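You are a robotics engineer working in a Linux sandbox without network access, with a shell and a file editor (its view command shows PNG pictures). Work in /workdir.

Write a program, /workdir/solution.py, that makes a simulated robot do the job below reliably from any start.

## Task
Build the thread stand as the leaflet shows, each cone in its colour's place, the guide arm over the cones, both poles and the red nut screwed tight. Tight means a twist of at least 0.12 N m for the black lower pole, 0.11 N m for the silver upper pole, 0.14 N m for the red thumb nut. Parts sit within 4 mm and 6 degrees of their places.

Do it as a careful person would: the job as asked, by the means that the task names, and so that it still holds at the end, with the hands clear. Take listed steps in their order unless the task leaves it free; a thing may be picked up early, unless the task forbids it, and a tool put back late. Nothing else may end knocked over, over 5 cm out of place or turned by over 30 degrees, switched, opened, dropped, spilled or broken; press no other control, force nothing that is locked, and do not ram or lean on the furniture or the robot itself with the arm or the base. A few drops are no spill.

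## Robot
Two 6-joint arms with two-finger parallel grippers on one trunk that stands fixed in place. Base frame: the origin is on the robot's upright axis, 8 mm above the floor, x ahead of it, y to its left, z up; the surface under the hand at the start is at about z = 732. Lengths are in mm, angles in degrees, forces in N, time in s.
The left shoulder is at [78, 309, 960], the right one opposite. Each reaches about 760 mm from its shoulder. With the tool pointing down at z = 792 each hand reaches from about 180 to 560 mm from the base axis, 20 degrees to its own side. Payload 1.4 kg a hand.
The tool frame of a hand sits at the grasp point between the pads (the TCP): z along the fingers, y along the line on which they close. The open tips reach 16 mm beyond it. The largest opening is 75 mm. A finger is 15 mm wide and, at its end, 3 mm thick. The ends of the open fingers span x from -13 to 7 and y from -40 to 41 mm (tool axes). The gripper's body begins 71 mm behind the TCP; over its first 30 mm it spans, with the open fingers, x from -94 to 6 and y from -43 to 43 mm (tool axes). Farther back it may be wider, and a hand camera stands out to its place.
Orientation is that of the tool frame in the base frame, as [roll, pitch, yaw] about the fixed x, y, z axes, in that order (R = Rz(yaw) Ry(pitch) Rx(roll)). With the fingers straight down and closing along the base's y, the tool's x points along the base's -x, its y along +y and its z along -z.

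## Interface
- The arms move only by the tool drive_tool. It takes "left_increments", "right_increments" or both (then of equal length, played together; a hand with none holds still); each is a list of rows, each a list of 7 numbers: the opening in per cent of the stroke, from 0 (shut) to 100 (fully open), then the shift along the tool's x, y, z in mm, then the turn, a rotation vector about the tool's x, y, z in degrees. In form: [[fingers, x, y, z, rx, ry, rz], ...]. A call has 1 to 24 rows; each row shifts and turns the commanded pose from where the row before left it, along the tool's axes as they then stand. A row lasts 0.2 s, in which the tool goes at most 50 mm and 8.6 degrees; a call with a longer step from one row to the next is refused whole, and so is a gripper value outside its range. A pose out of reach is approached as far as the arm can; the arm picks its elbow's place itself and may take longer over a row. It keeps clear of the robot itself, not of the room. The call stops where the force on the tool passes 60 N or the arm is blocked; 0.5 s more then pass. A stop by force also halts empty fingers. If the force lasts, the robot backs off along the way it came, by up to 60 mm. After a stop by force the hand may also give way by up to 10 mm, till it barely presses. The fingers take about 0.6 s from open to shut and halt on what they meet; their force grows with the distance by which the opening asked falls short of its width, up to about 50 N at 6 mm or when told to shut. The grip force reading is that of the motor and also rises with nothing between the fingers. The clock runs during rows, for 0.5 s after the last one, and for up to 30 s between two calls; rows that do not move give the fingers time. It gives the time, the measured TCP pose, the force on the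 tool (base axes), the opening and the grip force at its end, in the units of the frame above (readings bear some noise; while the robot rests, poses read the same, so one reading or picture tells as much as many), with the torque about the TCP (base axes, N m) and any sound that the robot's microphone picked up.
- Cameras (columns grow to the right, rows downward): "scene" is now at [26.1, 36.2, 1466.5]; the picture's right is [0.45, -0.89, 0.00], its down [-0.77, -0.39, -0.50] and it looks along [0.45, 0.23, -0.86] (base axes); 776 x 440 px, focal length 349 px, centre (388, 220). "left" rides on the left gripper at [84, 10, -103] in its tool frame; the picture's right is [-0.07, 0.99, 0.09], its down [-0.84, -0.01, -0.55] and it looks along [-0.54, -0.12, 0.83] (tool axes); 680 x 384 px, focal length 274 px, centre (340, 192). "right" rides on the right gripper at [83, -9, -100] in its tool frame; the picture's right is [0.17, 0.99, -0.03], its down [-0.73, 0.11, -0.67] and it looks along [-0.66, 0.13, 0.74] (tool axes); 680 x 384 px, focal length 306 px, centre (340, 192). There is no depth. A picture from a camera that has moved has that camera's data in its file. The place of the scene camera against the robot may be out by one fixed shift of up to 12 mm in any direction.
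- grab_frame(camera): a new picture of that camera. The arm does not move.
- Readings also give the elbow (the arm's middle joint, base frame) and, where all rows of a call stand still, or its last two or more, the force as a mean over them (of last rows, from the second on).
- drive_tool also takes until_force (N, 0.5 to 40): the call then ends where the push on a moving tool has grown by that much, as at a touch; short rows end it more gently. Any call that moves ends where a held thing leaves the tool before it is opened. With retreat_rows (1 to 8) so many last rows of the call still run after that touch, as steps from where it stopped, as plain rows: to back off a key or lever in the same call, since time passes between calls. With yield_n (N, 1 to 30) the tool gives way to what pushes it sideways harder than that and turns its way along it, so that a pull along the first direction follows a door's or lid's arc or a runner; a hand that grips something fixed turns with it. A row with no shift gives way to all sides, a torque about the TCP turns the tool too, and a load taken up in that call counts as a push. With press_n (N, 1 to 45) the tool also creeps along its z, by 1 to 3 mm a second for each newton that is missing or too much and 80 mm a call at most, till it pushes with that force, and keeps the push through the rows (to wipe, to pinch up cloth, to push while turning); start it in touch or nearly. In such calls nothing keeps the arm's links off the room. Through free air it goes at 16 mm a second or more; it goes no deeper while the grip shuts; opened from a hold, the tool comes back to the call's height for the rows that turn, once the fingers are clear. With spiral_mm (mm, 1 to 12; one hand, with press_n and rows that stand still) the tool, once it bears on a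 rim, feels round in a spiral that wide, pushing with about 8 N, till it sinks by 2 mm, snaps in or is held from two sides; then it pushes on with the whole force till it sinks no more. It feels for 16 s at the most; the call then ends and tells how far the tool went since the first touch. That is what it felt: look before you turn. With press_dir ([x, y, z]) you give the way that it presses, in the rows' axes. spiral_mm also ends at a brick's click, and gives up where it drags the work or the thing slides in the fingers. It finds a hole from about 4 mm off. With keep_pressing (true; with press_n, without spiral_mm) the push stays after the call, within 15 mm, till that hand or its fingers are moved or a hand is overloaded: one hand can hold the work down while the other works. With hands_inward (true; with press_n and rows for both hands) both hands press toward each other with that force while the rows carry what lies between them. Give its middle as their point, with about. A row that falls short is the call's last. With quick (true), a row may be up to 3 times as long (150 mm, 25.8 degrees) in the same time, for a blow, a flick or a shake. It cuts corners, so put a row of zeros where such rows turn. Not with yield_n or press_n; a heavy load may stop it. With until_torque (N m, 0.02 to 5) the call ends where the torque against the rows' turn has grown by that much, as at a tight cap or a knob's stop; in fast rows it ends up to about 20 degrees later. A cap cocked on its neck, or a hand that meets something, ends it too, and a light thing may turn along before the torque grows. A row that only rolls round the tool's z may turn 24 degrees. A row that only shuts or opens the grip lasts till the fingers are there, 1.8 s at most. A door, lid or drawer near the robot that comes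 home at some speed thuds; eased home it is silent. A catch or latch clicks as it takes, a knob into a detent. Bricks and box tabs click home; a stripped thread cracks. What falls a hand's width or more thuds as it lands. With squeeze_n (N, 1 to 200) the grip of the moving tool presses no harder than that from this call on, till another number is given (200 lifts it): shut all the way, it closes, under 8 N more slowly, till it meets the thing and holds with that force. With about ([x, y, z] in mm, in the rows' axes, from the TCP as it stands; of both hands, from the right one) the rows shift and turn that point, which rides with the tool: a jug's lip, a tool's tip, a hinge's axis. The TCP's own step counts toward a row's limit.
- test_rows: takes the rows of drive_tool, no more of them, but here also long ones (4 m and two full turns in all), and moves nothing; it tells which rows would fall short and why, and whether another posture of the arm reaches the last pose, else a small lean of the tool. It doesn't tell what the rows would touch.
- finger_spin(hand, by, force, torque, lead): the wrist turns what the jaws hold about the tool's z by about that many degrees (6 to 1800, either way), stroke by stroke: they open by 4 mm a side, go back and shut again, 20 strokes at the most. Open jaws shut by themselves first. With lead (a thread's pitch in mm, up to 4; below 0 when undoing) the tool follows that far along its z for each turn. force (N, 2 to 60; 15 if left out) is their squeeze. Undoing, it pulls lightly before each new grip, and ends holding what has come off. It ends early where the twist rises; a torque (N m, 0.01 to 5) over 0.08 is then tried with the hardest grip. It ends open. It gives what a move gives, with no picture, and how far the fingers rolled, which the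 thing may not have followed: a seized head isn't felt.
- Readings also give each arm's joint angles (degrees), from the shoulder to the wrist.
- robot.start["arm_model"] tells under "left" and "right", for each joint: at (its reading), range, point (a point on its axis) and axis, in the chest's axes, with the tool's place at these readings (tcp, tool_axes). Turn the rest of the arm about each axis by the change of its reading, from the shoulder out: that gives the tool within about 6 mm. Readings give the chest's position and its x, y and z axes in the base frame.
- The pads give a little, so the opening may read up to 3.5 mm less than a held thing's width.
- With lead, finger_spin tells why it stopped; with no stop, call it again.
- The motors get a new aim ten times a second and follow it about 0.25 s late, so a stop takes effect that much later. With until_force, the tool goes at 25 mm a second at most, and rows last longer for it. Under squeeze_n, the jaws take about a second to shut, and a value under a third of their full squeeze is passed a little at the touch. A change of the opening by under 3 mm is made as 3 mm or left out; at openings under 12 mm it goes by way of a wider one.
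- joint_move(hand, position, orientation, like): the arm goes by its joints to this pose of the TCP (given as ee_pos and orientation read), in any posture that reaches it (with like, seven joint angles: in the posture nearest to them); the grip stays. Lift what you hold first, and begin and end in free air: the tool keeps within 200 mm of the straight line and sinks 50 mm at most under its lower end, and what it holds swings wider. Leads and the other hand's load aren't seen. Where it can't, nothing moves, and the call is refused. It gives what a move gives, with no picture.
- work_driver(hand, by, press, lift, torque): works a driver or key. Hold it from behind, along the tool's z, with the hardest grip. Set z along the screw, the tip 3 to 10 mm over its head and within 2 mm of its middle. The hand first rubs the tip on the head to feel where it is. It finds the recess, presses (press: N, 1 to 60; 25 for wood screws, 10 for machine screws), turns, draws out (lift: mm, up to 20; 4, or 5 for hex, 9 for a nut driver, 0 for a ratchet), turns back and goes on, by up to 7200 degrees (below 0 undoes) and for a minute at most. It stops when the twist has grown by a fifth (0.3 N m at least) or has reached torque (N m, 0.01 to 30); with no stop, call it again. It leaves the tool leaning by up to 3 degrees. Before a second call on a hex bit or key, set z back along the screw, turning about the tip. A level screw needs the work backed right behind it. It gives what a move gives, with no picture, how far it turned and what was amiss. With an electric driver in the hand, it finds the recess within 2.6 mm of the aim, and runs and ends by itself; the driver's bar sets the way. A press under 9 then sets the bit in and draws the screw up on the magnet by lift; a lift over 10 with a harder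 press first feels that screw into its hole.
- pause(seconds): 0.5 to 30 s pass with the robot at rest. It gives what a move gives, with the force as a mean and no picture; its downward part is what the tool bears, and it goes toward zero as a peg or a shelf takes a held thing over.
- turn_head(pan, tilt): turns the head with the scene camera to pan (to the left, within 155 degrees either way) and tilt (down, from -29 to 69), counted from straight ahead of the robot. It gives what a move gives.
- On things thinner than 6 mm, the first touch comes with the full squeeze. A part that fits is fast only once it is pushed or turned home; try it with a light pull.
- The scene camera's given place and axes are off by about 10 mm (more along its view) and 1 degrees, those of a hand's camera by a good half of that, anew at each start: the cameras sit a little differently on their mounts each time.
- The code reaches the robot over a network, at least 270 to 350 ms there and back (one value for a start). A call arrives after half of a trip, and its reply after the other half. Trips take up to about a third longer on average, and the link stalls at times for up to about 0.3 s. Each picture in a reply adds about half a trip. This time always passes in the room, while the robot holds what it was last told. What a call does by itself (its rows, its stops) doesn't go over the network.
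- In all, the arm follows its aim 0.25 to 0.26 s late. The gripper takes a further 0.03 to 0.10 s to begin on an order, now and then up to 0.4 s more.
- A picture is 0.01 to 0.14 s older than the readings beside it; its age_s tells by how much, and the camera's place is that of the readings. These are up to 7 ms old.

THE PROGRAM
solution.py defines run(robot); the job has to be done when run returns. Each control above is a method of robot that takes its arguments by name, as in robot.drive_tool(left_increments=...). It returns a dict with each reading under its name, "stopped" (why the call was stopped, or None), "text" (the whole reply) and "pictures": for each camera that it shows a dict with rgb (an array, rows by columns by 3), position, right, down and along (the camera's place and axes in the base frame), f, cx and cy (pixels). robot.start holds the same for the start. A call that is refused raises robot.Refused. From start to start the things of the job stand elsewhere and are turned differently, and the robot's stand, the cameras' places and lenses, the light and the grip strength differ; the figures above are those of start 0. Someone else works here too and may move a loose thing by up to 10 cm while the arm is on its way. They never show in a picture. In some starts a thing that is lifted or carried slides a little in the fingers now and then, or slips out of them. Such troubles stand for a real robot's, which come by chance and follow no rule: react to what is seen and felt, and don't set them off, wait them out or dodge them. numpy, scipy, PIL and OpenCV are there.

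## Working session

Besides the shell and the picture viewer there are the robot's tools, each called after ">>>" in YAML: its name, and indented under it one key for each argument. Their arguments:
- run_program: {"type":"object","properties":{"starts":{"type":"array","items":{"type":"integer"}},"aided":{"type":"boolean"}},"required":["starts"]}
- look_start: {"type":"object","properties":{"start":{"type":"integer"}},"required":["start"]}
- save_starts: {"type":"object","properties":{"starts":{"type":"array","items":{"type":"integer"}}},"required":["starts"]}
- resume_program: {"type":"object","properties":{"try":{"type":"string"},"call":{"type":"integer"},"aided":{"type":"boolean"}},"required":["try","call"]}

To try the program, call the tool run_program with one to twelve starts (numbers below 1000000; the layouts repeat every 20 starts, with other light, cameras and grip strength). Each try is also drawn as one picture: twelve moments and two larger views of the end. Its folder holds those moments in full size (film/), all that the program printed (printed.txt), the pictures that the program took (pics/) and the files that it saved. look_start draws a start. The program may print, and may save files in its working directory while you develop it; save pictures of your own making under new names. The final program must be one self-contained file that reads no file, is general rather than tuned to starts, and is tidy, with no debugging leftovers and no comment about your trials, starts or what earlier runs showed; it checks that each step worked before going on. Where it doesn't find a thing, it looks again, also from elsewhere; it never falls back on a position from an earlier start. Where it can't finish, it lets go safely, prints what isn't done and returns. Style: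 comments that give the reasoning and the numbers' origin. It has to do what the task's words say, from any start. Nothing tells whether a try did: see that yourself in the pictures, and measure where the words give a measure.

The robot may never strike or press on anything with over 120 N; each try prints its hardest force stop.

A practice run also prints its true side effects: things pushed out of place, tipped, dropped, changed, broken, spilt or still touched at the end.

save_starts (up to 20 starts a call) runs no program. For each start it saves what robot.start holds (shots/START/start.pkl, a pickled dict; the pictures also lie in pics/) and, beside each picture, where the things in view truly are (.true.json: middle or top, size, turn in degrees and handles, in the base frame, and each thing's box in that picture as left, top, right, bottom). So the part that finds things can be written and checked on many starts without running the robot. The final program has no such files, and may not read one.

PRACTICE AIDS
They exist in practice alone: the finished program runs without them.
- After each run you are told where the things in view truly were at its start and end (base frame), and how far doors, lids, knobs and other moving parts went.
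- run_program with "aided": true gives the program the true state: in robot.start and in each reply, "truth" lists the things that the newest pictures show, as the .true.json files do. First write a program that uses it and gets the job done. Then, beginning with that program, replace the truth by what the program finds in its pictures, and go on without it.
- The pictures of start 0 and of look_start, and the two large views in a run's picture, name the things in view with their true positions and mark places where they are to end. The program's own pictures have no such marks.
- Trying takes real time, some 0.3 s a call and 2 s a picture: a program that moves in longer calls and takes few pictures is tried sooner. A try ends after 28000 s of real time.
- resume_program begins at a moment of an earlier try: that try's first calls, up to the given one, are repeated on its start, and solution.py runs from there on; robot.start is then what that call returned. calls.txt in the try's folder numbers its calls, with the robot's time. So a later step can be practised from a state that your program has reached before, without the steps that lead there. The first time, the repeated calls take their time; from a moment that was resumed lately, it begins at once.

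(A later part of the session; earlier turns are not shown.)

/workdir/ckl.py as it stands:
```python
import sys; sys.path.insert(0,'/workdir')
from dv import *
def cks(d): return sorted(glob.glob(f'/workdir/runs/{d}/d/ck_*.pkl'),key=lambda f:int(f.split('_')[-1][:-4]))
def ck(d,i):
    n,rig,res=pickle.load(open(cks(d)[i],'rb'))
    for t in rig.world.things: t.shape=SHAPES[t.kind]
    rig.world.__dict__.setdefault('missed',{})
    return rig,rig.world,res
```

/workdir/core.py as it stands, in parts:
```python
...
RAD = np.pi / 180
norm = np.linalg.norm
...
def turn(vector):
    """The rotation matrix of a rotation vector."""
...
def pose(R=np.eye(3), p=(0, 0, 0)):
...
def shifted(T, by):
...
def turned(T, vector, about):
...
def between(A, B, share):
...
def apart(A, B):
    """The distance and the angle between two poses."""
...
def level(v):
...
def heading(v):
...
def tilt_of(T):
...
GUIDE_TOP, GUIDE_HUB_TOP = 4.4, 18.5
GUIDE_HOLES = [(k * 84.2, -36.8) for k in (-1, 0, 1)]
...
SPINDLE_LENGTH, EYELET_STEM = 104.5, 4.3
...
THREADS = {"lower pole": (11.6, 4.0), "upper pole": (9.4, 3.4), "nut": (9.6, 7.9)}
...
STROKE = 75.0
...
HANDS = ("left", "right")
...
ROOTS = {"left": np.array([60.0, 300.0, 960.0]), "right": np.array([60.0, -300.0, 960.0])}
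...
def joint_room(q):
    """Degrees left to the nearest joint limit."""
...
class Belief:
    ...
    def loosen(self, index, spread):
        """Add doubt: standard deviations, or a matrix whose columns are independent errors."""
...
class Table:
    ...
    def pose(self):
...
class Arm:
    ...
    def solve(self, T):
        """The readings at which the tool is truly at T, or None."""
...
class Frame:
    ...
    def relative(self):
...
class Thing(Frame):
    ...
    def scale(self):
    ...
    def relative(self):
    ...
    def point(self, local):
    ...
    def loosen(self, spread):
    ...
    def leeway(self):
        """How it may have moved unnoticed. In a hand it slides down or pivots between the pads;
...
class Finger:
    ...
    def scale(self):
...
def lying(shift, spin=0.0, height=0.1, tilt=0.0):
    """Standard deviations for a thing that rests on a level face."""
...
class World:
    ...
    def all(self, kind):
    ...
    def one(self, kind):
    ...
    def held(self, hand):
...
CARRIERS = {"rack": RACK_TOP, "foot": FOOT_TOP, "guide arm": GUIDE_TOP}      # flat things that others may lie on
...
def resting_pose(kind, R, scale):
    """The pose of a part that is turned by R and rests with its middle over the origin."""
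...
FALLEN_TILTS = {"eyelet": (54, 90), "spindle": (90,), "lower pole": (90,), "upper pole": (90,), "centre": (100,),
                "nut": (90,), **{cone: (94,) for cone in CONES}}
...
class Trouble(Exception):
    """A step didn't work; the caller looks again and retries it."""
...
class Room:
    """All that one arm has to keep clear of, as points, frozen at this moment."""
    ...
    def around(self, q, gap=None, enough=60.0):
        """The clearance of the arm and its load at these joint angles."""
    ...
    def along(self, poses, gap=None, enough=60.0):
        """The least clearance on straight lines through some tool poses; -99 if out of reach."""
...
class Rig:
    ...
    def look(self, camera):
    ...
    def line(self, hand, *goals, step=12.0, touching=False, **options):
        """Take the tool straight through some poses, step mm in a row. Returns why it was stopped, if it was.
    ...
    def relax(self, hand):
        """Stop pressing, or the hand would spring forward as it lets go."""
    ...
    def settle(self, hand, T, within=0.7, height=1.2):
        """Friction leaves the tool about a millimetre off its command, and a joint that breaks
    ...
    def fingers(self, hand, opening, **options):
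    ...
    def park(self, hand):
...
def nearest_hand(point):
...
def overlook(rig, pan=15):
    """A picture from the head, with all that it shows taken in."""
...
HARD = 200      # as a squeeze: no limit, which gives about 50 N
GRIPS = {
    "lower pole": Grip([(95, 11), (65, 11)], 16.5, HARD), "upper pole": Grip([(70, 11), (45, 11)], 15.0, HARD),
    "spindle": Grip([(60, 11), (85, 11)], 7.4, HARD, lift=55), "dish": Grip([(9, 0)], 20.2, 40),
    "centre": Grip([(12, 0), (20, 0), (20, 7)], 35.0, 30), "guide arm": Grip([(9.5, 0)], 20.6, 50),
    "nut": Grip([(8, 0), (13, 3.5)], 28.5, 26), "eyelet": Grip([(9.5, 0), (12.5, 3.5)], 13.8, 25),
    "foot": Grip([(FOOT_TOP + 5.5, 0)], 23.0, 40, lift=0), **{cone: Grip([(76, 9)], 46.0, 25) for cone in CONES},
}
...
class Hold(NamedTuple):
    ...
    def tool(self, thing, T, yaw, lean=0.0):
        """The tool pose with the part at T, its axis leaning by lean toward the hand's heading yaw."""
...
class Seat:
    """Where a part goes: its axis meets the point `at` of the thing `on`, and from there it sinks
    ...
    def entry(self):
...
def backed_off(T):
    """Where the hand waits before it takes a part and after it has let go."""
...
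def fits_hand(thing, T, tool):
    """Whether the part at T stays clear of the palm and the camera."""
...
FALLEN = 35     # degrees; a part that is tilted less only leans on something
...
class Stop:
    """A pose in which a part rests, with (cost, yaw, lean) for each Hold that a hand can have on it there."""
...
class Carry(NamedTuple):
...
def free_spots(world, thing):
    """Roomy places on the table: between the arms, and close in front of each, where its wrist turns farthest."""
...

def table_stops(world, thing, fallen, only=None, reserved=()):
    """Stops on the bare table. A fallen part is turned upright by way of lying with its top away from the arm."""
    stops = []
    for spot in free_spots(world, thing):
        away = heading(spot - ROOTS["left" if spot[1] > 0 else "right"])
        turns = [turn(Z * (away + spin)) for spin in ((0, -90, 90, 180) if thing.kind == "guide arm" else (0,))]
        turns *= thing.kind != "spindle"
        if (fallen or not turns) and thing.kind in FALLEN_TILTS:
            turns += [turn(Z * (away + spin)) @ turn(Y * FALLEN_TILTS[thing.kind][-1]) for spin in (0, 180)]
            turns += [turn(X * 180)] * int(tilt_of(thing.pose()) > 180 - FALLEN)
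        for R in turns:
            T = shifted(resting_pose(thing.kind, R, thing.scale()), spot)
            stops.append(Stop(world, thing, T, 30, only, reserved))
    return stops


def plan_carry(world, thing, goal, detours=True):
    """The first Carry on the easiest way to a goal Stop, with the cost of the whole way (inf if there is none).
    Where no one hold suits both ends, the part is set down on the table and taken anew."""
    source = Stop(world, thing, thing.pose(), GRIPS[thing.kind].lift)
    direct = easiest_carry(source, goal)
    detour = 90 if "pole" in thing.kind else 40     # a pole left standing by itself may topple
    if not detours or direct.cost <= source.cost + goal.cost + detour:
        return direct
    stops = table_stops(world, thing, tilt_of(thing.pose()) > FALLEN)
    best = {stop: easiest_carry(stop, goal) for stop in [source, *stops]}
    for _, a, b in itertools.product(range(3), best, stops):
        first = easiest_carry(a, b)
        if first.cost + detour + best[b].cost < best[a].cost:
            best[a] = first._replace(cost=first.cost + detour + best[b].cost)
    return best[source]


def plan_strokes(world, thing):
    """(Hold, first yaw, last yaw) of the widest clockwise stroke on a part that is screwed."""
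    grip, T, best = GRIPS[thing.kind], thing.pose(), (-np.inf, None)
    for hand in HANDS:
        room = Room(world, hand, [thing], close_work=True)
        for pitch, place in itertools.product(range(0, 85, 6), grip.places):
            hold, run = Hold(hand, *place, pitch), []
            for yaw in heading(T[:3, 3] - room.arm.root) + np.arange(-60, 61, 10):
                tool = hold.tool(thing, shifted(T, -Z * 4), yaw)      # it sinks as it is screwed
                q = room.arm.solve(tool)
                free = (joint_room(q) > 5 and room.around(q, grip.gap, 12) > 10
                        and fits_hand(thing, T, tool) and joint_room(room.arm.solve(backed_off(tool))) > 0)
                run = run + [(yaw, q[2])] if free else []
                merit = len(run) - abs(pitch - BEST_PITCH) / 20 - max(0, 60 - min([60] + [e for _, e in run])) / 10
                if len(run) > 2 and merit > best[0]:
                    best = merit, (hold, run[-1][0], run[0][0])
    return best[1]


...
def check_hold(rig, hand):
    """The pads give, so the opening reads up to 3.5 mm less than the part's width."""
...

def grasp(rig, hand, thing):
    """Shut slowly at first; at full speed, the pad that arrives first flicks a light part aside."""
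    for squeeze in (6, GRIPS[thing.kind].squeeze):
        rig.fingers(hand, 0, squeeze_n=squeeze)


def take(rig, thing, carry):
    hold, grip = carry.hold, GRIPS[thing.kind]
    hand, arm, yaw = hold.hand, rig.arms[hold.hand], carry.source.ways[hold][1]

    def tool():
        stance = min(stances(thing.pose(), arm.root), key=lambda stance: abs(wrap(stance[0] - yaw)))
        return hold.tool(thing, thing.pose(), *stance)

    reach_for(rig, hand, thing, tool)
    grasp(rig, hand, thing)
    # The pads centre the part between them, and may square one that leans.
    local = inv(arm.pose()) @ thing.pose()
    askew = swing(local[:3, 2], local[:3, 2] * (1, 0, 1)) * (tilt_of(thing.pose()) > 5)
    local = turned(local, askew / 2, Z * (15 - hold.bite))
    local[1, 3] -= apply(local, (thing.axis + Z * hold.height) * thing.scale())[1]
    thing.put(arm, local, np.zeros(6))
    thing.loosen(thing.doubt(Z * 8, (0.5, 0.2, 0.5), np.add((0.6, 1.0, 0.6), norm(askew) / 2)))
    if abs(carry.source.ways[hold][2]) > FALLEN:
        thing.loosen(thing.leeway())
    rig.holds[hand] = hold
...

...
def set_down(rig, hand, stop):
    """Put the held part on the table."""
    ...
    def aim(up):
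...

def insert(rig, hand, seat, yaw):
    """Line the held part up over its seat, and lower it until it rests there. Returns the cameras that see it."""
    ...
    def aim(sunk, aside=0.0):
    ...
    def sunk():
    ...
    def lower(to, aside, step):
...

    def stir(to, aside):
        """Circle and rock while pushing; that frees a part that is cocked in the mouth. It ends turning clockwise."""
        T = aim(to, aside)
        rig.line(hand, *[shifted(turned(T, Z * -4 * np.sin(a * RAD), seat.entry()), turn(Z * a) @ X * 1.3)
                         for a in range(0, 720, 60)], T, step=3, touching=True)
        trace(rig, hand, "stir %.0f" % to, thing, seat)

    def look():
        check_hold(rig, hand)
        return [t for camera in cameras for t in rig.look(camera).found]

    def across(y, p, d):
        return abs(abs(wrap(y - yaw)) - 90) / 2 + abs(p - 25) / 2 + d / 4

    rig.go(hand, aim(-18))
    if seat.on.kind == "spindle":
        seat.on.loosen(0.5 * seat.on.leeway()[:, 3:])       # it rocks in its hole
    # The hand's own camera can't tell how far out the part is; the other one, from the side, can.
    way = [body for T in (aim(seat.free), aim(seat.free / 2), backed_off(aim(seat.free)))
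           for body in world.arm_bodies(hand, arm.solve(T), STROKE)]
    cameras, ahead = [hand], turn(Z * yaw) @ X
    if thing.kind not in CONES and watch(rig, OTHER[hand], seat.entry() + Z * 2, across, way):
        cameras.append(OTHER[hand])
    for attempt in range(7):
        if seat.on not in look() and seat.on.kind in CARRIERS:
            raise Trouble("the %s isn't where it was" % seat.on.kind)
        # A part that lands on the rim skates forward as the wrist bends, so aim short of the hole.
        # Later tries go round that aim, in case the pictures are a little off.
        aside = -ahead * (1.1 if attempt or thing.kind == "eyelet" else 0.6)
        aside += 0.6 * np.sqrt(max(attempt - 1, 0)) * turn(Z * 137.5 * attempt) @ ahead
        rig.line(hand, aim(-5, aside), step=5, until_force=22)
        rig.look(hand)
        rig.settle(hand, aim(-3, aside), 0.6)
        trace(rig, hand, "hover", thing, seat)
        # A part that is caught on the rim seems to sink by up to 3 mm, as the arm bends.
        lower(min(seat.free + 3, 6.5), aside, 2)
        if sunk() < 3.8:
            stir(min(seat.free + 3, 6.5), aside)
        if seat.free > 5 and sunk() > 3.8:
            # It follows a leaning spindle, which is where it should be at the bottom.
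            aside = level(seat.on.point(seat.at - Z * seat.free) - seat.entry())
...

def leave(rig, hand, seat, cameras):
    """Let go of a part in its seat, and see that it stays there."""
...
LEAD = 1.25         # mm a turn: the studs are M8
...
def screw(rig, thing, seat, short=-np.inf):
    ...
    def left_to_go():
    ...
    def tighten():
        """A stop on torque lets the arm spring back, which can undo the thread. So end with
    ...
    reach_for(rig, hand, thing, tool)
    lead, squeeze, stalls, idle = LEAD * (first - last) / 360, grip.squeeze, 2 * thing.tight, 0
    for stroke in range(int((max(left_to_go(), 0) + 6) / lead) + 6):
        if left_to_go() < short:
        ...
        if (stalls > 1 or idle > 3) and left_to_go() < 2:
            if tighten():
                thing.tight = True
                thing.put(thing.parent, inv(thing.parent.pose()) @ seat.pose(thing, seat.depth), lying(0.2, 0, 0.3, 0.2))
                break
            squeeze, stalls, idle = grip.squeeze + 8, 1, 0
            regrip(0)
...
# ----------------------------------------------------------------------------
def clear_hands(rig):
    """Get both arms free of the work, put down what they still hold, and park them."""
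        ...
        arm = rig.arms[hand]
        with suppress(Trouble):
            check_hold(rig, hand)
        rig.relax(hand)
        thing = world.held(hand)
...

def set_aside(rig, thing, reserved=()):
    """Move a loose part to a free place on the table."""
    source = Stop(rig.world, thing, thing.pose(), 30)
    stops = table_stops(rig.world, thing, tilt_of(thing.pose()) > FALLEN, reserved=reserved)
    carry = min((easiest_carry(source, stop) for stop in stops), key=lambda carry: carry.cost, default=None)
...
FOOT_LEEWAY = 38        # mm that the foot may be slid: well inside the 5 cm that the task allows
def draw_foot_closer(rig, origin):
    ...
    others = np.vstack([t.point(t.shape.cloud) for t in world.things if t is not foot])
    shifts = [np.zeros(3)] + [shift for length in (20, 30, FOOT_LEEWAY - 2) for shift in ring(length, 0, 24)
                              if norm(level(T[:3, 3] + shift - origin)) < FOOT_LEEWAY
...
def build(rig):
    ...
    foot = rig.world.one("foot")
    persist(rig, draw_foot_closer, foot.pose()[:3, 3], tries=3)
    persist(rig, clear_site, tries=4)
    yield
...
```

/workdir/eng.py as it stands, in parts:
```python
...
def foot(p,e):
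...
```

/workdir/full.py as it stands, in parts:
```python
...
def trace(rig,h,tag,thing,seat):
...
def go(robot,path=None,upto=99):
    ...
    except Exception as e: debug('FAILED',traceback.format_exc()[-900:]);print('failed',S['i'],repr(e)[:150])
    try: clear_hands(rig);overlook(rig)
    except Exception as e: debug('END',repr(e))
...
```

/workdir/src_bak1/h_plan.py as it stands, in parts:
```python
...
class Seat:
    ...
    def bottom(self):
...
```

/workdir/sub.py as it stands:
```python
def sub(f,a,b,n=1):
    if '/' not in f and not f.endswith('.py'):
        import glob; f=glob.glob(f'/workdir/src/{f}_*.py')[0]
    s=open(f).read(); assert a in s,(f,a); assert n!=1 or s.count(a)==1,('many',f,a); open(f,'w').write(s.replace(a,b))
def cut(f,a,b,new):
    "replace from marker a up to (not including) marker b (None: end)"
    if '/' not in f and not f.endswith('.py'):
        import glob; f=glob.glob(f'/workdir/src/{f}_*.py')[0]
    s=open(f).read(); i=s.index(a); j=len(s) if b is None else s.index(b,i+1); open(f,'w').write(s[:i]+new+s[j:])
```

```bash
cd /workdir; grep " V \|>" runs/026_start134/d/out.txt | cut -c1-150
```

```text
282 V 0/200:51,6.8 w:51,6.8
285 V 0/200:51,6.8 w:51,6.8
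288 V 0/200:51,6.8 w:52,6.8
291 V 0/50:51,6.8 w:51,6.8
294 V 0/50:51,6.8 w:51,6.8
297 V 0/50:51,6.8 w:51,6.8
301 V 0/6:39,6.8 0/200:39,6.8 w:39,6.8
305 V 0/6:38,6.8 0/200:38,6.8 w:38,6.8
309 V 0/6:38,6.8 0/200:38,6.8 w:38,6.8
315 V 0/6:39,6.8 0/200:38,6.8 4/200:38,6.8 0/200:38,6.8 w:38,6.8
321 V 0/6:38,6.8 0/200:38,6.8 4/200:38,6.8 0/200:38,6.8 w:38,6.8
327 V 0/6:39,6.8 0/200:38,6.8 4/200:39,6.8 0/200:38,6.8 w:38,6.8
332 V 0/6:20,6.8 12/200:0,12.2 0/200:51,6.8 w:51,6.8
337 V 0/6:38,6.8 12/200:0,11.8 0/200:51,6.8 w:51,6.8
342 V 0/6:38,6.8 12/200:0,11.8 0/200:51,6.8 w:51,6.8
347 V 0/6:38,6.8 0/25:38,6.8 0/200:38,6.8 w:38,6.8
352 V 0/6:38,6.8 0/25:38,6.8 0/200:39,6.8 w:38,6.8
357 V 0/6:38,6.8 0/25:38,6.8 0/200:38,6.8 w:38,6.8
361 V 12/200:0,11.8 0/200:51,6.8 w:52,6.8
365 V 12/200:0,11.8 0/200:51,6.8 w:51,6.8
369 V 12/200:0,11.8 0/200:51,6.8 w:51,6.8
373 V 0/9:20,6.8 0/200:20,6.8 w:21,6.8
377 V 0/9:17,7.2 0/200:17,7.2 w:17,7.2
381 V 0/9:43,6.8 0/200:44,6.8 w:44,6.8
386 V 0/6:20,6.8 1/200:20,6.8 0/200:20,6.8 w:20,6.8
391 V 0/6:34,6.8 1/200:34,6.8 0/200:34,6.8 w:34,6.8
396 V 0/6:39,6.8 1/200:38,6.8 0/200:38,6.8 w:39,6.8
```

```bash
cd /workdir; awk '$1>95 && $1<410' runs/019_start129/d/out.txt | sed -e 's/ m [0-9.]* F/ F/' | tr -s ' ' | cut -c1-150
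```

```text
101 drawn [-25.19 14.85 0.02] (np.float64(29.24027394538295), np.float64(7.966703353694311))
101 == done 1 draw_foot_closer t=204 real 145 cpu 14
101 == done 2 clear_site t=204 real 178 cpu 26
102 lower pole [ 527.04 -269.81 755.82] 7 Hold(hand='right', height=95, bite=11, pitch=45, side=None) True
131 hover [-1.3 0.48 1.03] F [4.8, 2.5, -1.3] 15.8
132 lower 6 [-0.72 -0.12 -2.77] F [0.0, 0.1, 1.2] 15.8
133 stir 6 [-0.59 1.08 -2.75] F [-2.9, -0.8, -1.6] 15.8
136 rest [-0.44 0.78 -3.32] F [4.1, 2.1, -2.1] 15.8
139 pulled [ 0.28 0.77 -1.43] F [-2.7, -0.4, -3.2] 15.8
147 hover [-1.23 -0.38 4.1 ] F [-1.0, -0.8, -0.4] 15.8
148 lower 6 [ 1.61 -1.45 -0.98] F [-3.4, -2.2, 6.9] 15.8
149 stir 6 [ 2.87 0.76 -0.62] F [2.7, 0.9, 8.7] 15.8
152 rest [ 5.12 -0.02 1.56] F [3.9, 1.3, 0.3] 15.8
155 pulled [ 4.87 -0.12 1.85] F [4.5, 3.1, -2.3] 15.8
157 > heard: thud
160 left [ 0. 0. -7.52] F [6.0, 3.2, 0.1] 34.9
164 forgot [] found 0
166 !! Trying again: the lower pole doesn't show in its seat
179 examined lower pole 0.92 [741.82 73.46 742.97] (array([740.83, 71.63, 744.22]), 81) True
179 lower pole [740.83 71.63 744.22] 161 Hold(hand='left', height=95, bite=11, pitch=-36, side=None) [[ 0. 0. 1. ]
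213 forgot [('lower pole', [450.0, 600.0])] found 2
221 examined lower pole 0.68 [452.63 606.16 743.05] (array([449.73, 601.28, 734.85]), 0) False
221 lower pole [449.73 601.28 734.85] 1 Hold(hand='left', height=95, bite=11, pitch=36, side=None) True
249 hover [-0.67 0.16 3.48] F [-6.6, 4.1, -1.0] 15.8
250 lower 6 [-0.52 -0.34 -2.5 ] F [0.3, -1.1, 12.2] 15.8
251 stir 6 [ 0.62 0.18 -1.52] F [4.6, -2.2, 8.9] 15.8
254 rest [ 1.01 -0.4 -0.37] F [-2.2, 2.7, 2.8] 15.8
257 pulled [ 4.03 -0.38 4.16] F [-5.8, 2.8, -1.8] 15.8
265 hover [-0.93 -0.31 3.02] F [6.9, -4.7, -0.2] 15.8
266 lower 6 [-0.44 -0.46 -1.63] F [5.5, -3.4, 6.3] 15.8
267 stir 6 [ 2.55 -0.39 -1.56] F [0.6, -0.6, 3.0] 15.8
270 rest [ 3.92 -0.61 -0.72] F [-1.9, -0.1, -2.3] 15.8
273 pulled [ 4.22 -0.44 3.19] F [0.6, -0.4, -2.5] 15.8
281 hover [-1.2 -0.54 2.95] F [0.2, -1.2, 1.6] 15.8
282 lower 6 [-3.13 -0.63 -1.09] F [0.5, -1.0, 8.3] 15.8
283 stir 6 [-1.93 -1.34 -0.69] F [3.0, -1.8, 9.8] 15.8
286 rest [-1.03 -1.06 0.66] F [-1.4, 0.5, 0.8] 15.8
289 pulled [-1.85 -1. 3.03] F [1.1, -0.7, -2.2] 15.8
303 hover [0.28 0.37 3.48] F [0.6, 0.7, -0.5] 15.8
304 lower 6 [-2.72 -0.38 -1.04] F [2.4, -0.7, 11.1] 15.8
305 stir 6 [-1.6 0.71 -1.27] F [-9.0, 4.6, 7.1] 15.8
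308 rest [-0.5 1.03 0.67] F [5.6, -3.5, 5.1] 15.8
311 pulled [-2.99 3.02 1.1 ] F [3.2, -2.1, 0.5] 15.8
314 > heard: thud
316 left [-0. -0. -7.52] F [5.9, -2.6, 1.1] 34.9
322 !! Trying again: the lower pole doesn't show in its seat
333 examined lower pole 0.94 [588.63 60.48 761.75] (array([502.36, 140.66, 761.76]), 90) False
333 lower pole [502.36 140.66 761.76] 302 Hold(hand='left', height=95, bite=11, pitch=108, side=None) [[ -0.84 -0.54 0. ]
362 examined lower pole 0.99 [482.59 -26.86 743.21] (array([482.58, -27.11, 743.19]), 90) False
362 lower pole [482.58 -27.11 743.19] 82 Hold(hand='left', height=95, bite=11, pitch=66, side=None) True
394 hover [-0.91 0.19 3. ] F [-1.4, 0.8, -3.2] 16.2
395 lower 6 [ 1.05 -0.79 -2.27] F [-9.4, 4.5, 7.4] 16.2
396 stir 6 [ 1.14 -0.57 -6.22] F [-1.0, -1.0, -2.1] 16.2
397 lower 11 [ 0.5 0.39 -8.6 ] F [-7.1, 2.3, 6.0] 16.2
400 rest [ 0.38 -0.3 -7.77] F [-9.3, 4.3, 1.3] 16.2
404 left [ 0.09 -0.11 -7.91] F [5.9, -3.3, -1.6] 34.2
404 == done 3 fit_part lower pole t=720 real 625 cpu 81
404 strokes (Hold(hand='left', height=95, bite=11, pitch=72, side=None), np.float64(34.39224954768166), np.float64(-85.60775045231834))
```

```bash
cd /workdir; for f in runs/01[5-9]_*/d/out.txt; do grep -E " (rest|pulled|left|hover) \[|== done" $f | sed -e 's/ m [0-9.]* F.*//' | tr -s ' ' | awk -v f=${f:5:12} '{ if ($2=="rest") r=$0; else if ($2=="pulled") p=$0; else if ($2=="left" && p) {print f,r,p,$0; p=""} else if ($2=="hover") p="" }'; done; echo; echo nut; for f in runs/01[6-9]_*/d/out.txt; do grep -E " (rest|left) \[|== done" $f | sed -e 's/ m [0-9.]* F.*//' | tr -s ' ' | awk -v f=${f:5:12} '{ if ($2=="rest") r=r" "$3$4" "$5$6; else if ($2=="left") l=$0; else {if ($0~/fit_part nut/) print f,r,l; r=""} }'; done
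```

```text
019_start129 152 rest [ 5.12 -0.02 1.56] 155 pulled [ 4.87 -0.12 1.85] 160 left [ 0. 0. -7.52]
019_start129 308 rest [-0.5 1.03 0.67] 311 pulled [-2.99 3.02 1.1 ] 316 left [-0. -0. -7.52]
019_start133 947 rest [-0.63 -0.02 -0.18] 950 pulled [-0.58 -0.29 0.7 ] 955 left [-0.4 -0.32 -0.02]

nut
016_start103  [0.55 -0.21-0.44] [0.32 -0.31-0.92] [0.25 -0.31-0.9 [0.25 -0.2-0.9 [0.34 -0.15-0.6 [0.06 -0.2-0.84] [0.21 -0.21-0.88] [0.12 -0.31-0.88] [0.27 -0.25-0.81] [0.64 0.19-2.11] 916 left [ 0.2 0.12 -1.82]
016_start105  [-0.02-0.43 -2.09] 864 left [-0.07 -0.66 -1.72]
016_start106  [0.31 0.04-1.02] [0.64 0.08-1.25] [-0.3-0.04 -0.59] [0.9 -0.01-1.8 934 left [-0.01 -0.92 -1.21]
017_start110  [-0.230.3 -0.47] 830 left [ 0.43 0.38 -0.66]
017_start111  [0.63 0.25-3.44] 878 left [-0.25 0.1 -2.92]
017_start112  [0.47 0.15-1.26] 950 left [-0.06 -0.43 -1.31]
017_start113  [0.08 0.07-1.01] 847 left [ 0.12 0.51 -0.56]
017_start118  [0.39 -0.1-1.28] 838 left [ 0.37 -0.3 -1.61]
019_start119  [-0.17-0.42 -0.23] [-0.07-0.26 -0.52] 858 left [-0.04 -1.02 -0.58]
019_start120  [0.4 0.14-2.46] 847 left [ 0.24 0.48 -2.25]
019_start129  [0.73 0.36-1.11] 1173 left [-0.02 -0.07 -0.68]
019_start133  [-0.20.52 -0.13] [-0.40.16 -0.01] [0.090.36 0.] [0.030.18 0.11] [-0.28-0.09 0.72] [-0.63-0.02 -0.18] 955 left [-0.4 -0.32 -0.02]
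019_start135  [-0.580.39 -2.21] 794 left [-0.03 0.72 -2.17]
019_start137  [-0.07-1.14 -0.52] 890 left [-0.55 -1.44 0.06]
019_start167  [-0.430.09 -0.74] 925 left [ 0.5 -0.42 -0.83]
019_start7/d  [-0.530.16 -2.1] 878 left [-0.27 -0.09 -1.74]
```

```bash
cd /workdir; awk '$1>880' runs/019_start137/d/out.txt | grep -v "refit\| stroke " | cut -c1-160; cat > p.py <<'E'
from ckl import *
rig,w,res=ck('019_start137',-2)
nut=w.one('nut');s=plan_strokes(w,nut);print(s,nut.pose()[:3,3])
h,f,l=s;arm=w.arms[h.hand]
for yaw in (f,(f+l)/2,l):
  for dz in (0,-4):
    T=h.tool(nut,shifted(nut.pose(),Z*dz),yaw);print(dz,arm.solve(T),arm.solve(backed_off(T)))
E
python3 p.py
```

```text
 [449.95  80.03 736.43]]
881    hover [-1.    0.14  2.45] m 0.98 F [2.5, -0.7, 2.1] 29.5
882    lower 5 [ 0.33 -0.74 -1.21] m 0.98 F [-6.7, 1.6, -0.7] 29.5
883    stir 5 [ 0.3   0.22 -1.31] m 0.98 F [2.7, -1.6, 4.3] 29.2
886    rest [-0.07 -1.14 -0.52] m 0.80 F [-6.2, 1.3, -3.8] 29.2
890    left [-0.55 -1.44  0.06] m 0.86 F [4.7, -1.2, 2.0] 46.4
890 == done 20 fit_part nut t=1533 real 2042 cpu 115
890 strokes (Hold(hand='left', height=13, bite=3.5, pitch=66, side=None), np.float64(38.29934765527984), np.float64(-61.70065234472016))
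1067 == done 21 screw nut t=1874 real 2917 cpu 119
1069  skew -0.5230290725303917
1081  skew 1.5377349679370411
1081 == done 22 square guide arm t=1896 real 2934 cpu 119
1081 strokes (Hold(hand='left', height=13, bite=3.5, pitch=72, side=None), np.float64(48.32354025380178), np.float64(-71.67645974619822))
1082 !! Trying again: out of the left arm's reach
1084 strokes (Hold(hand='left', height=13, bite=3.5, pitch=72, side=None), np.float64(48.33813498704012), np.float64(-71.66186501295988))
1085 !! Trying again: out of the left arm's reach
1086 strokes (Hold(hand='left', height=13, bite=3.5, pitch=72, side=None), np.float64(48.34550182349317), np.float64(-71.65449817650682))
1087 FAILED Traceback (most recent call last):
  File "/workdir/full.py", line 57, in go
    for _ in build(rig): pass
             ~~~~~^^^^^
  File "/workdir/core.py", line 2578, in build
    persist(rig, screw, nut, seat, tries=3)
    ~~~~~~~^^^^^^^^^^^^^^^^^^^^^^^^^^^^^^^^
  File "/workdir/full.py", line 43, in g
    r=f(rig,*a,**k);S['res'].append(r)
  File "/workdir/core.py", line 2415, in persist
    return step(rig, *arguments)
  File "/workdir/core.py", line 2310, in screw
    reach_for(rig, hand, thing, tool)
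    ~~~~~~~~~^^^^^^^^^^^^^^^^^^^^^^^^
  File "/workdir/core.py", line 2062, in reach_for
    rig.go(hand, aim)
    ~~~~~~^^^^^^^^^^^
  File "/workdir/core.py", line 1586, in go
    raise NoWay("out of the %s arm's reach" % hand)
core.NoWay: out of the left arm's reach
1088 == done end t=1906 real 2940 cpu 121
(Hold(hand='left', height=13, bite=3.5, pitch=72, side=None), np.float64(48.32354025380178), np.float64(-71.67645974619822)) [ 639.5   180.24 1006.65]
0 [-26.62  49.52  44.08  50.5   68.05 -48.78] [-31.3   57.3   21.6   75.26  70.5  -59.57]
-4 [-26.62  49.25  45.49  49.37  68.06 -48.79] [-31.31  55.44  26.2   72.53  70.5  -59.58]
0 [-11.56  18.69 101.52 -11.68   1.48   2.15] [-11.63   8.31 108.4   -8.13   1.55   2.13]
-4 [-11.56  18.94 102.13 -12.54   1.48   2.15] [-11.63   8.51 109.1   -9.04   1.55   2.12]
0 [  3.82  47.14  49.09  45.17 -66.    50.94] [  8.54  50.72  34.95  65.44 -68.66  61.36]
-4 [  3.82  46.96  50.32  44.12 -66.    50.94] [  8.54  50.05  37.13  63.92 -68.66  61.37]
```

```bash
cd /workdir; cp -r src src_bak5; python3 - <<'E'
from sub import *
cut('i','def grasp(','def take(','''def grasp(rig, hand, thing):
    """Shut slowly at first; at full speed, the pad that arrives first flicks a light part aside."""
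    grip = GRIPS[thing.kind]
    rig.fingers(hand, 0, squeeze_n=6)
    if grip.width < 12:     # so nearly shut, the gripper takes up a new squeeze only by way of a wider opening
        rig.fingers(hand, 12, squeeze_n=grip.squeeze)
    rig.fingers(hand, 0, squeeze_n=grip.squeeze)


''')
cut('i','    def stir(to, aside):','    def look():','''    def stir(to, aside):
        """Circle and rock while pushing; that finds a mouth close by and frees a part that is cocked in it.
        A blocked hand creeps forward by about as much as it lacks in depth, so the aim swings back by that.
        It ends turning clockwise, so as not to undo a thread that has taken."""
        T, back = aim(to, aside), ahead * np.clip(to - sunk(), 0, 5)
        rig.line(hand, *[shifted(turned(T, Z * -4 * np.sin(a * RAD), seat.entry()),
                                 turn(Z * a) @ X * 1.7 - back * np.sin(a * RAD / 6))
                         for a in range(0, 1080, 60)], shifted(T, -back / 4), step=3.5, touching=True)
        trace(rig, hand, "stir %.0f" % to, thing, seat)

    def enter(attempt):
        """A part that lands on the rim skates forward as the wrist bends, so aim short of the hole.
        Later attempts go round that aim, in case the pictures are a little off."""
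        aside = -ahead * (1.1 if attempt or thing.kind == "eyelet" else 0.6)
        aside += 0.45 * np.sqrt(max(attempt - 1, 0)) * turn(Z * 137.5 * attempt) @ ahead
        rig.line(hand, aim(-5, aside), step=5, until_force=22)
        rig.look(hand)
        rig.settle(hand, aim(-3, aside), 0.6)
        trace(rig, hand, "hover", thing, seat)
        lower(min(seat.free + 3, 6), aside, 2)
        if sunk() < ENTERED:
            stir(min(seat.free + 3, 6), aside)

    def push_home():
        """It follows a leaning spindle, which is where it should be at the bottom."""
        aside = level(seat.on.point(seat.at - Z * seat.free) - seat.entry())
        if seat.free > 25 and sunk() < seat.free - 12:
            lower(seat.free - 12, aside, 5)
            if sunk() > seat.free - 18:
                rig.aims.pop(hand, None)        # what it lacks here is sag, not pressure
        if sunk() > seat.free - 18:
            lower(seat.free + 3.5, aside - ahead, 3)
        if sunk() < seat.free - 1:
            stir(min(seat.free + 3.5, sunk() + 8), aside)

    def beside():
        return norm(level(seat.entry() - thing.point(thing.axis)))

    def thread_holds():
        """A light pull tells whether the thread has taken; a long one would tip the stand."""
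        before = sunk()
        rig.line(hand, shifted(arm.pose(), Z * 8), step=2, touching=True)
        look()
        trace(rig, hand, "pulled", thing, seat)
        holds = sunk() > max(before - 2, seat.free - 3) and beside() < 3
        rig.relax(hand)
        return holds

''')
cut('i','    for attempt in range(7):','def leave(','''    stuck = False
    for attempt in range(10):
        if seat.on not in look() and seat.on.kind in CARRIERS and seat.on not in rig.look("scene").found:
            raise Trouble("the %s isn't where it was" % seat.on.kind)
        if apart(held, thing.relative())[1] > 18 and not stuck:
            raise Trouble("the %s has turned in the fingers" % thing.kind)
        if stuck:
            stir(min(seat.free + 3.5, sunk() + 6), 0)
        else:
            enter(attempt)
        if seat.free > 5 and sunk() > ENTERED:
            push_home()
        rig.relax(hand)
        if seat.on.kind == "guide arm":
            seat.on.loosen(0.1 * seat.on.leeway()[:, 5:])       # the poles twist a little under a push
        look()
        trace(rig, hand, "rest", thing, seat)
        # The nut hardly sinks, but the stud's chamfer centres it.
        short = 2.2 if thing.kind == "nut" and beside() < 1 else np.clip(0.6 * seat.free, 1.3, 3)
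        near = beside() < np.clip(0.8 * seat.free, 2, 9)
        if near and -short < sunk() - seat.free < 2.5 + 0.1 * seat.free:
            return cameras
        if thing.kind in THREADS and sunk() > seat.free - 3 and thread_holds():
            return cameras
        # One that sticks part way in is cocked; the new pictures tell how to straighten it.
        stuck = near and 2.2 < sunk() < seat.free and attempt % 3 < 2
        if not stuck or attempt == 9:
            rig.line(hand, shifted(arm.pose(), Z * (max(sunk(), 0) + 9)), step=5)
        if attempt % 2:
            thing.loosen(thing.leeway())        # it may have slid in the fingers
    raise Trouble("the %s doesn't find its seat" % thing.kind)


''')
sub('i','''    cameras, ahead = [hand], turn(Z * yaw) @ X
''','''    cameras, ahead, held = [hand], turn(Z * yaw) @ X, thing.relative()
''')
sub('i','''def insert(rig''','''ENTERED = 3.6       # mm; a part that is caught on the rim seems to sink by up to 3 mm, as the arm bends


def insert(rig''')
sub('h','np.arange(-60, 61, 10):','np.arange(-50, 51, 10):')
sub('h','''                free = (joint_room(q) > 5 and room.around(q, grip.gap, 12) > 10
                        and fits_hand(thing, T, tool) and joint_room(room.arm.solve(backed_off(tool))) > 0)''','''                free = (joint_room(q) > 5 and room.around(q, grip.gap, 12) > 10 and fits_hand(thing, T, tool)
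                        and joint_room(room.arm.solve(backed_off(shifted(tool, Z * 6)))) > 1)''')
sub('h','for _, e in run])) / 10','for _, e in run])) / 7')
E
cat > p.py <<'E'
from ckl import *
rig,w,res=ck('019_start7',-1)
for t in w.all('eyelet'): print(t.built,t.pose()[:3,3],tilt_of(t.pose()))
t=[t for t in w.all('eyelet') if not t.built][0]
g=w.one('guide arm')
seats=[Seat("eyelet", g, (*at, GUIDE_TOP), EYELET_STEM) for at in GUIDE_HOLES]
seat=max(seats,key=lambda s:min(norm(s.entry()-e.pose()[:3,3]) for e in w.all('eyelet')))
goal=Stop(w,t,seat.pose(t,seat.free),seat.free+18)
def d(s):
    D={}
    for h in s.ways: D.setdefault((h.hand[0],h.height),[]).append(h.pitch)
    return {k:(sorted(v) if len(v)<3 else '%d..%d(%d)'%(min(v,key=lambda p:p%360 if max(np.abs(v))>170 else p),max(v,key=lambda p:p%360 if max(np.abs(v))>170 else p),len(v))) for k,v in D.items()}
print('goal',d(goal));src=Stop(w,t,t.pose(),30);print('src',d(src))
for s in table_stops(w,t,True): print(s.pose[:2,3],s.pose[:3,2].round(1),d(s))
E
cat src/[a-y]_*.py > core.py; python3 p.py; grep -n "FALLEN_TILTS" -A2 src/e_find.py | head
```

```text
True [589.07  64.14 986.19] 0.8520242111819819
False [402.29  10.45 745.2 ] 180.0
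True [531.78 128.64 986.35] 0.9645688987677535
goal {('l', 9.5): '24..84(14)', ('l', 12.5): '24..84(14)', ('r', 9.5): '60..84(5)', ('r', 12.5): '60..84(5)'}
src {('l', 12.5): '144..-132(15)', ('r', 12.5): '144..-132(15)'}
[310.   0.] [0. 0. 1.] {('l', 9.5): '-36..56(19)', ('l', 12.5): '-36..54(18)', ('r', 9.5): '-36..56(19)', ('r', 12.5): '-36..54(18)'}
[305.74  -5.12] [0.6 0.8 0. ] {('l', 12.5): '-126..126(27)', ('r', 12.5): '84..138(10)'}
[314.26   5.12] [-0.6 -0.8  0. ] {('l', 12.5): '-126..138(29)', ('r', 12.5): '-102..-42(11)'}
[310.   0.] [ 0. -0. -1.] {('l', 12.5): '144..-132(15)', ('r', 12.5): '144..-132(15)'}
[330. 300.] [0. 0. 1.] {('l', 9.5): '-36..56(19)', ('l', 12.5): '-36..54(18)', ('r', 9.5): '45..56(5)', ('r', 12.5): '45..54(4)'}
[323.34 300.  ] [1. 0. 0.] {('l', 12.5): '60..126(12)'}
[336.66 300.  ] [-1.  0.  0.] {('l', 12.5): '-120..-54(11)'}
[330. 300.] [ 0. -0. -1.] {('l', 12.5): '144..-132(15)', ('r', 12.5): [-132]}
[470.   0.] [0. 0. 1.] {('l', 9.5): '-24..56(17)', ('l', 12.5): '-24..54(16)', ('r', 9.5): '-30..56(17)', ('r', 12.5): '-30..54(16)'}
[464.63  -3.93] [0.8 0.6 0. ] {('l', 12.5): '-114..138(13)', ('r', 12.5): '102..138(7)'}
[475.37   3.93] [-0.8 -0.6  0. ] {('l', 12.5): '-90..96(15)', ('r', 12.5): '-78..-42(7)'}
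[470.   0.] [ 0. -0. -1.] {('l', 12.5): '156..-132(13)', ('r', 12.5): '144..-132(15)'}
[370.   0.] [0. 0. 1.] {('l', 9.5): '-36..56(19)', ('l', 12.5): '-36..54(18)', ('r', 9.5): '-36..56(19)', ('r', 12.5): '-36..54(18)'}
[365.22  -4.63] [0.7 0.7 0. ] {('l', 12.5): '-126..138(23)', ('r', 12.5): '90..138(9)'}
[374.78   4.63] [-0.7 -0.7  0. ] {('l', 12.5): '-114..120(26)', ('r', 12.5): '-96..-42(10)'}
[370.   0.] [ 0. -0. -1.] {('l', 12.5): '144..-132(15)', ('r', 12.5): '144..-132(15)'}
[ 310. -300.] [0. 0. 1.] {('l', 9.5): '42..56(6)', ('l', 12.5): '42..54(5)', ('r', 9.5): '-36..56(19)', ('r', 12.5): '-36..54(18)'}
[ 303.34 -300.  ] [1. 0. 0.] {('r', 12.5): '66..102(7)'}
[ 316.66 -300.  ] [-1.  0.  0.] {('r', 12.5): '-114..-78(7)'}
[ 310. -300.] [ 0. -0. -1.] {('l', 12.5): [-138, -132], ('r', 12.5): '144..-132(15)'}
144:            turns += [turn(Z * yaw) @ turn(X * tilt) for tilt in FALLEN_TILTS.get(kind, ()) for yaw in range(0, 360, 15)]
145-    return turns
146-
--
149:FALLEN_TILTS = {"eyelet": (54, 90), "spindle": (90,), "lower pole": (90,), "upper pole": (90,), "centre": (100,),
150-                "nut": (90,), **{cone: (94,) for cone in CONES}}
151-
```

```bash
cd /workdir; python3 - <<'E'
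from sub import *
cut('h','def table_stops(','def plan_carry','''def table_stops(world, thing, tilts, only=None, reserved=()):
    """Stops on the bare table, with the part's top tilted so far away from the arm or toward it."""
    stops = []
    for spot, tilt in itertools.product(free_spots(world, thing), tilts):
        away = heading(spot - ROOTS[nearest_hand(spot)])
        for spin in (0, -90, 90, 180) if thing.kind == "guide arm" else (0, 180) if tilt % 180 else (0,):
            T = shifted(resting_pose(thing.kind, turn(Z * (away + spin)) @ turn(Y * tilt), thing.scale()), spot)
            stops.append(Stop(world, thing, T, 30, only, reserved))
    return stops


def rests(thing):
    """The tilts at which a part may be put down. One that stands on its head is righted by way of lying.
    The wrist can't quite lay it flat from there, but it sinks onto its side from 14 degrees short."""
    tilt, upright = tilt_of(thing.pose()), [0] * (thing.kind != "spindle")
    if thing.kind not in FALLEN_TILTS or (tilt < FALLEN and upright):
        return upright
    flat = FALLEN_TILTS[thing.kind][-1]
    return upright + [flat] + [flat + 14, 180] * (tilt > 180 - FALLEN)


''')
sub('h','table_stops(world, thing, tilt_of(thing.pose()) > FALLEN)','table_stops(world, thing, rests(thing))')
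sub('j','table_stops(rig.world, thing, tilt_of(thing.pose()) > FALLEN, reserved=reserved)','table_stops(rig.world, thing, rests(thing), reserved=reserved)')
E
cat src/[a-y]_*.py > core.py; sed -i '$d' p.py; sed -i '$d' p.py; cat >> p.py <<'E'
c=plan_carry(w,t,goal);print(c.cost,c.hold,c.source.ways[c.hold],c.target.pose[:3,2:].T,c.target.ways[c.hold])
E
python3 p.py; awk '$1>60 && $1<125' runs/019_start134/d/out.txt | cut -c1-170;  awk '$1>60 && $1<102' runs/019_start129/d/out.txt | cut -c1-170; grep -h "draw" runs/019_start135/d/out.txt
```

```text
True [589.07  64.14 986.19] 0.8520242111819819
False [402.29  10.45 745.2 ] 180.0
True [531.78 128.64 986.35] 0.9645688987677535
61 examined eyelet 0.88 [613.12 -38.88 740.43] (array([612.63, -39.43, 740.6 ]), 0) False
67 examined eyelet 0.92 [ 634.08 -320.23  740.81] (array([ 633.94, -320.64,  740.83]), 0) False
67 ('teal cone', 'cream cone', 'orange cone') [] foot [661.52 130.44 740.84] size [1.03]
67 == done 0 survey t=130 real 108 cpu 13
67 draw 629.2749506740201 [-34.77   9.32   0.  ] Hold(hand='left', height=24.2, bite=0, pitch=42, side=None)
86   > stopped in row 12 (left hand): the held thing left the tool; the commanded pose is now the measured one
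94 refit foot 8.3 mm 0.5 deg 0.47>0.98
94 drawn [-14.01   2.39   0.05] (np.float64(14.213877824737093), np.float64(2.7995501747922185))
94 == done 1 draw_foot_closer  t=185 real 142 cpu 15
94 == done 2 clear_site t=185 real 149 cpu 20
95 lower pole [ 561.82 -223.33  762.56] 28 Hold(hand='left', height=95, bite=11, pitch=66, side=None) True
122    hover [-0.78  0.31  2.51] m 0.94 F [-0.7, 0.3, -2.5] 16.7
123    lower 6 [ 2.19 -1.69 -1.18] m 0.94 F [-4.5, 0.9, 3.9] 16.7
124    stir 6 [ 1.85  0.42 -3.68] m 0.94 F [2.9, 0.0, -2.5] 16.7
63 examined eyelet 0.93 [469.47  62.01 734.21] (array([470.03,  62.05, 734.19]), 0) False
70 examined eyelet 0.91 [ 649.23 -175.66  734.71] (array([ 649.38, -176.03,  734.78]), 0) False
70 ('teal cone', 'cream cone', 'orange cone') [] foot [590.81  12.89 734.86] size [0.99]
70 == done 0 survey t=141 real 105 cpu 12
70 draw 617.2530685750244 [-31.18  18.     0.  ] Hold(hand='left', height=24.2, bite=0, pitch=42, side=None)
101 drawn [-25.19  14.85   0.02] (np.float64(29.24027394538295), np.float64(7.966703353694311))
101 == done 1 draw_foot_closer  t=204 real 145 cpu 14
101 == done 2 clear_site t=204 real 178 cpu 26
68 draw 636.3063449880341 [-34.77   9.32   0.  ] Hold(hand='left', height=24.2, bite=0, pitch=45, side=None)
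96 drawn [-26.86   6.62   0.03] (np.float64(27.661882953126458), np.float64(1.9662481853077194))
96 == done 1 draw_foot_closer  t=183 real 144 cpu 14Traceback (most recent call last):
  File "/workdir/p.py", line 13, in <module>
    c=plan_carry(w,t,goal);print(c.cost,c.hold,c.source.ways[c.hold],c.target.pose[:3,2:].T,c.target.ways[c.hold])
  File "/workdir/core.py", line 2017, in plan_carry
    stops = table_stops(world, thing, rests(thing))
                                      ~~~~~^^^^^^^
  File "/workdir/core.py", line 2006, in rests
    return upright + [flat] + [flat + 14, 180] * (tilt > 180 - FALLEN)
                              ~~~~~~~~~~~~~~~~~^~~~~~~~~~~~~~~~~~~~~~~
TypeError: can't multiply sequence by non-int of type 'numpy.bool'
```

```bash
cd /workdir; python3 - <<'E'
from sub import *
sub('h',"return upright + [flat] + [flat + 14, 180] * (tilt > 180 - FALLEN)","return upright + ([flat, flat + 14, 180] if tilt > 180 - FALLEN else [flat])")
sub('h','23.0, 40, lift=0)','23.0, HARD, lift=0)')
sub('j','for length in (20, 30, FOOT_LEEWAY - 2)','for length in (14, 21, 29, FOOT_LEEWAY - 2)')
sub('j','''    persist(rig, draw_foot_closer, foot.pose()[:3, 3], tries=3)
''','''    for origin in [foot.pose()[:3, 3]] * 2:       # twice, as the pads may slip off the tapered boss
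        persist(rig, draw_foot_closer, origin, tries=3)
''')
cut('j','def clear_hands(','def set_aside(','''def clear_hands(rig, at_any_rate=False):
    """Get both arms free of the work, put down what they still hold, and park them. A spindle that
    can't be laid flat stays in the hand, unless it has to go; then it is left to sink from a slant."""
    world = rig.world
    for hand in sorted(HANDS, key=lambda hand: world.held(hand) is not None):
        arm = rig.arms[hand]
        with suppress(Trouble):
            check_hold(rig, hand)
        rig.relax(hand)
        thing = world.held(hand)
        if thing is None and rig.opening[hand] == 0:
            rig.fingers(hand, min(STROKE, arm.gap + 15))
        room, T = Room(world, hand), arm.pose()
        if room.around(arm.q) < 10:
            ways = [shifted(T, Z * up) for up in (30, 60, 110)] + [backed_off(T)] * (thing is None)
            with suppress(Trouble):
                rig.line(hand, max(ways, key=lambda way: room.along([between(T, way, 0.8), way], enough=20)), step=8)
        for tilt in rests(thing) + [75, 60, 45] * (at_any_rate and thing.kind == "spindle") if thing else ():
            if world.held(hand):
                for stop in sorted(table_stops(world, thing, [tilt], [rig.holds[hand]]), key=lambda stop: stop.cost):
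                    with suppress(NoWay):
                        if stop.ways and world.held(hand):
                            set_down(rig, hand, stop)
        with suppress(NoWay):
            rig.park(hand)


def persist(rig, step, *arguments, tries=8):
    """Do a step; after trouble, get clear, look again and repeat it."""
    for done in range(1, tries + 1):
        try:
            return step(rig, *arguments)
        except Trouble as trouble:
            if done == tries:
                raise
            print("Trying again:", trouble)
            with suppress(Trouble):
                clear_hands(rig, done > 1)
            overlook(rig)


''')
sub('j','''    with suppress(Trouble):
        clear_hands(rig)
''','''    with suppress(Trouble):
        clear_hands(rig, True)
''')
sub('i','''            if tighten():
                thing.tight = True''','''            # Poor pads slip on a thin pole before the reading is sure. The nut is twice as wide,
            # and the twist that it is given later passes through both poles.
            slips += 1
            if tighten() or (slips > 3 and thing.kind != "nut" and left_to_go() < 1):
                thing.tight = True''')
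sub('i','squeeze, stalls, idle = grip.squeeze + 8, 1, 0','squeeze, stalls, idle = min(squeeze + 9, HARD), 1, 2')
sub('i','''    lead, squeeze, stalls, idle = LEAD * (first - last) / 360, grip.squeeze, 2 * thing.tight, 0
    for stroke in range(int((max(left_to_go(), 0) + 6) / lead) + 6):''','''    lead, squeeze, stalls, idle, slips = LEAD * (first - last) / 360, grip.squeeze, 2 * thing.tight, 0, 0
    for stroke in range(int((max(left_to_go(), 0) + 6) / lead) + 12):''')
sub('full.py','try: clear_hands(rig);','try: clear_hands(rig,True);')
E
cat src/[a-y]_*.py > core.py; python3 p.py; awk '$1>1335 && $1<1460' runs/019_start129/d/out.txt | cut -c1-130; cat yaws.py
```

```text
True [589.07  64.14 986.19] 0.8520242111819819
False [402.29  10.45 745.2 ] 180.0
True [531.78 128.64 986.35] 0.9645688987677535
275.6996741776818 Hold(hand='left', height=12.5, bite=3.5, pitch=144, side=None) (np.float64(75.82950439825177), np.float64(-140.0), np.float64(180.0)) [[  0.97   0.    -0.24]
 [323.54 300.   742.02]] (np.float64(67.52317125046827), np.float64(0.0), np.float64(104.0))
1350  skew 2.0886884731768873
1369  skew 2.046491218024755
1388  skew 2.015218496019486
1401 == done 22 square guide arm t=2498 real 3286 cpu 172
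1401 strokes (Hold(hand='left', height=13, bite=3.5, pitch=72, side=None), np.float64(24.57270114614603), np.float64(-85.427298853
1417  stroke 0 0.19 1.6 0.8333333333333334 None
1424  stroke 1 0.09 1.0 0.6836734693877551 None
1430  stroke 2 0.15 0.6 0.5918367346938775 None
1437   > stopped in row 10 (left hand): the torque grew by the amount asked; the commanded pose is now the measured one
1437  stroke 3 -0.18 0.3 0.7244897959183674 stopped in row 10 (left hand): the torque grew by the amount asked; the commanded pose
1445   > stopped in row 3 (left hand): the torque grew by the amount asked; the commanded pose is now the measured one
1445  stroke 4 -0.29 0.1 0.55 stopped in row 3 (left hand): the torque grew by the amount asked; the commanded pose is now the mea
1453  final [0.14 0.36 0.59] -0.18045830927059825 0.14693758002627041
1455 == done 23 screw nut t=2590 real 3526 cpu 174
1456 eyelet [328.27 -54.   736.01] 30 Hold(hand='right', height=9.5, bite=0, pitch=36, side=None) True
import sys;sys.path[:0]=['/workdir']
from lg import *
d,lo,hi=sys.argv[1],int(sys.argv[2]),int(sys.argv[3]);last=None
for n,name,kw,r in readlog(d):
    T={NAME.get(t['name']):t for t in r.get('truth',[])}
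    if lo<=n<=hi and name=='drive_tool':
        x=[T[k].get('yaw') if k in T else None for k in ('foot','lower pole','upper pole','guide arm','nut')];h=list(kw)[0].split('_')[0];R=np.array(kw[h+'_increments'])
        if x!=last or len(sys.argv)>4: print(n,x,h[0],'turn %.0f'%(read_pose(r,h)[2,:3]@R[:,4:].sum(0)),r[h+'_force'],r[h+'_ft_torque'][2],r[h+'_finger_gap']);last=x
```

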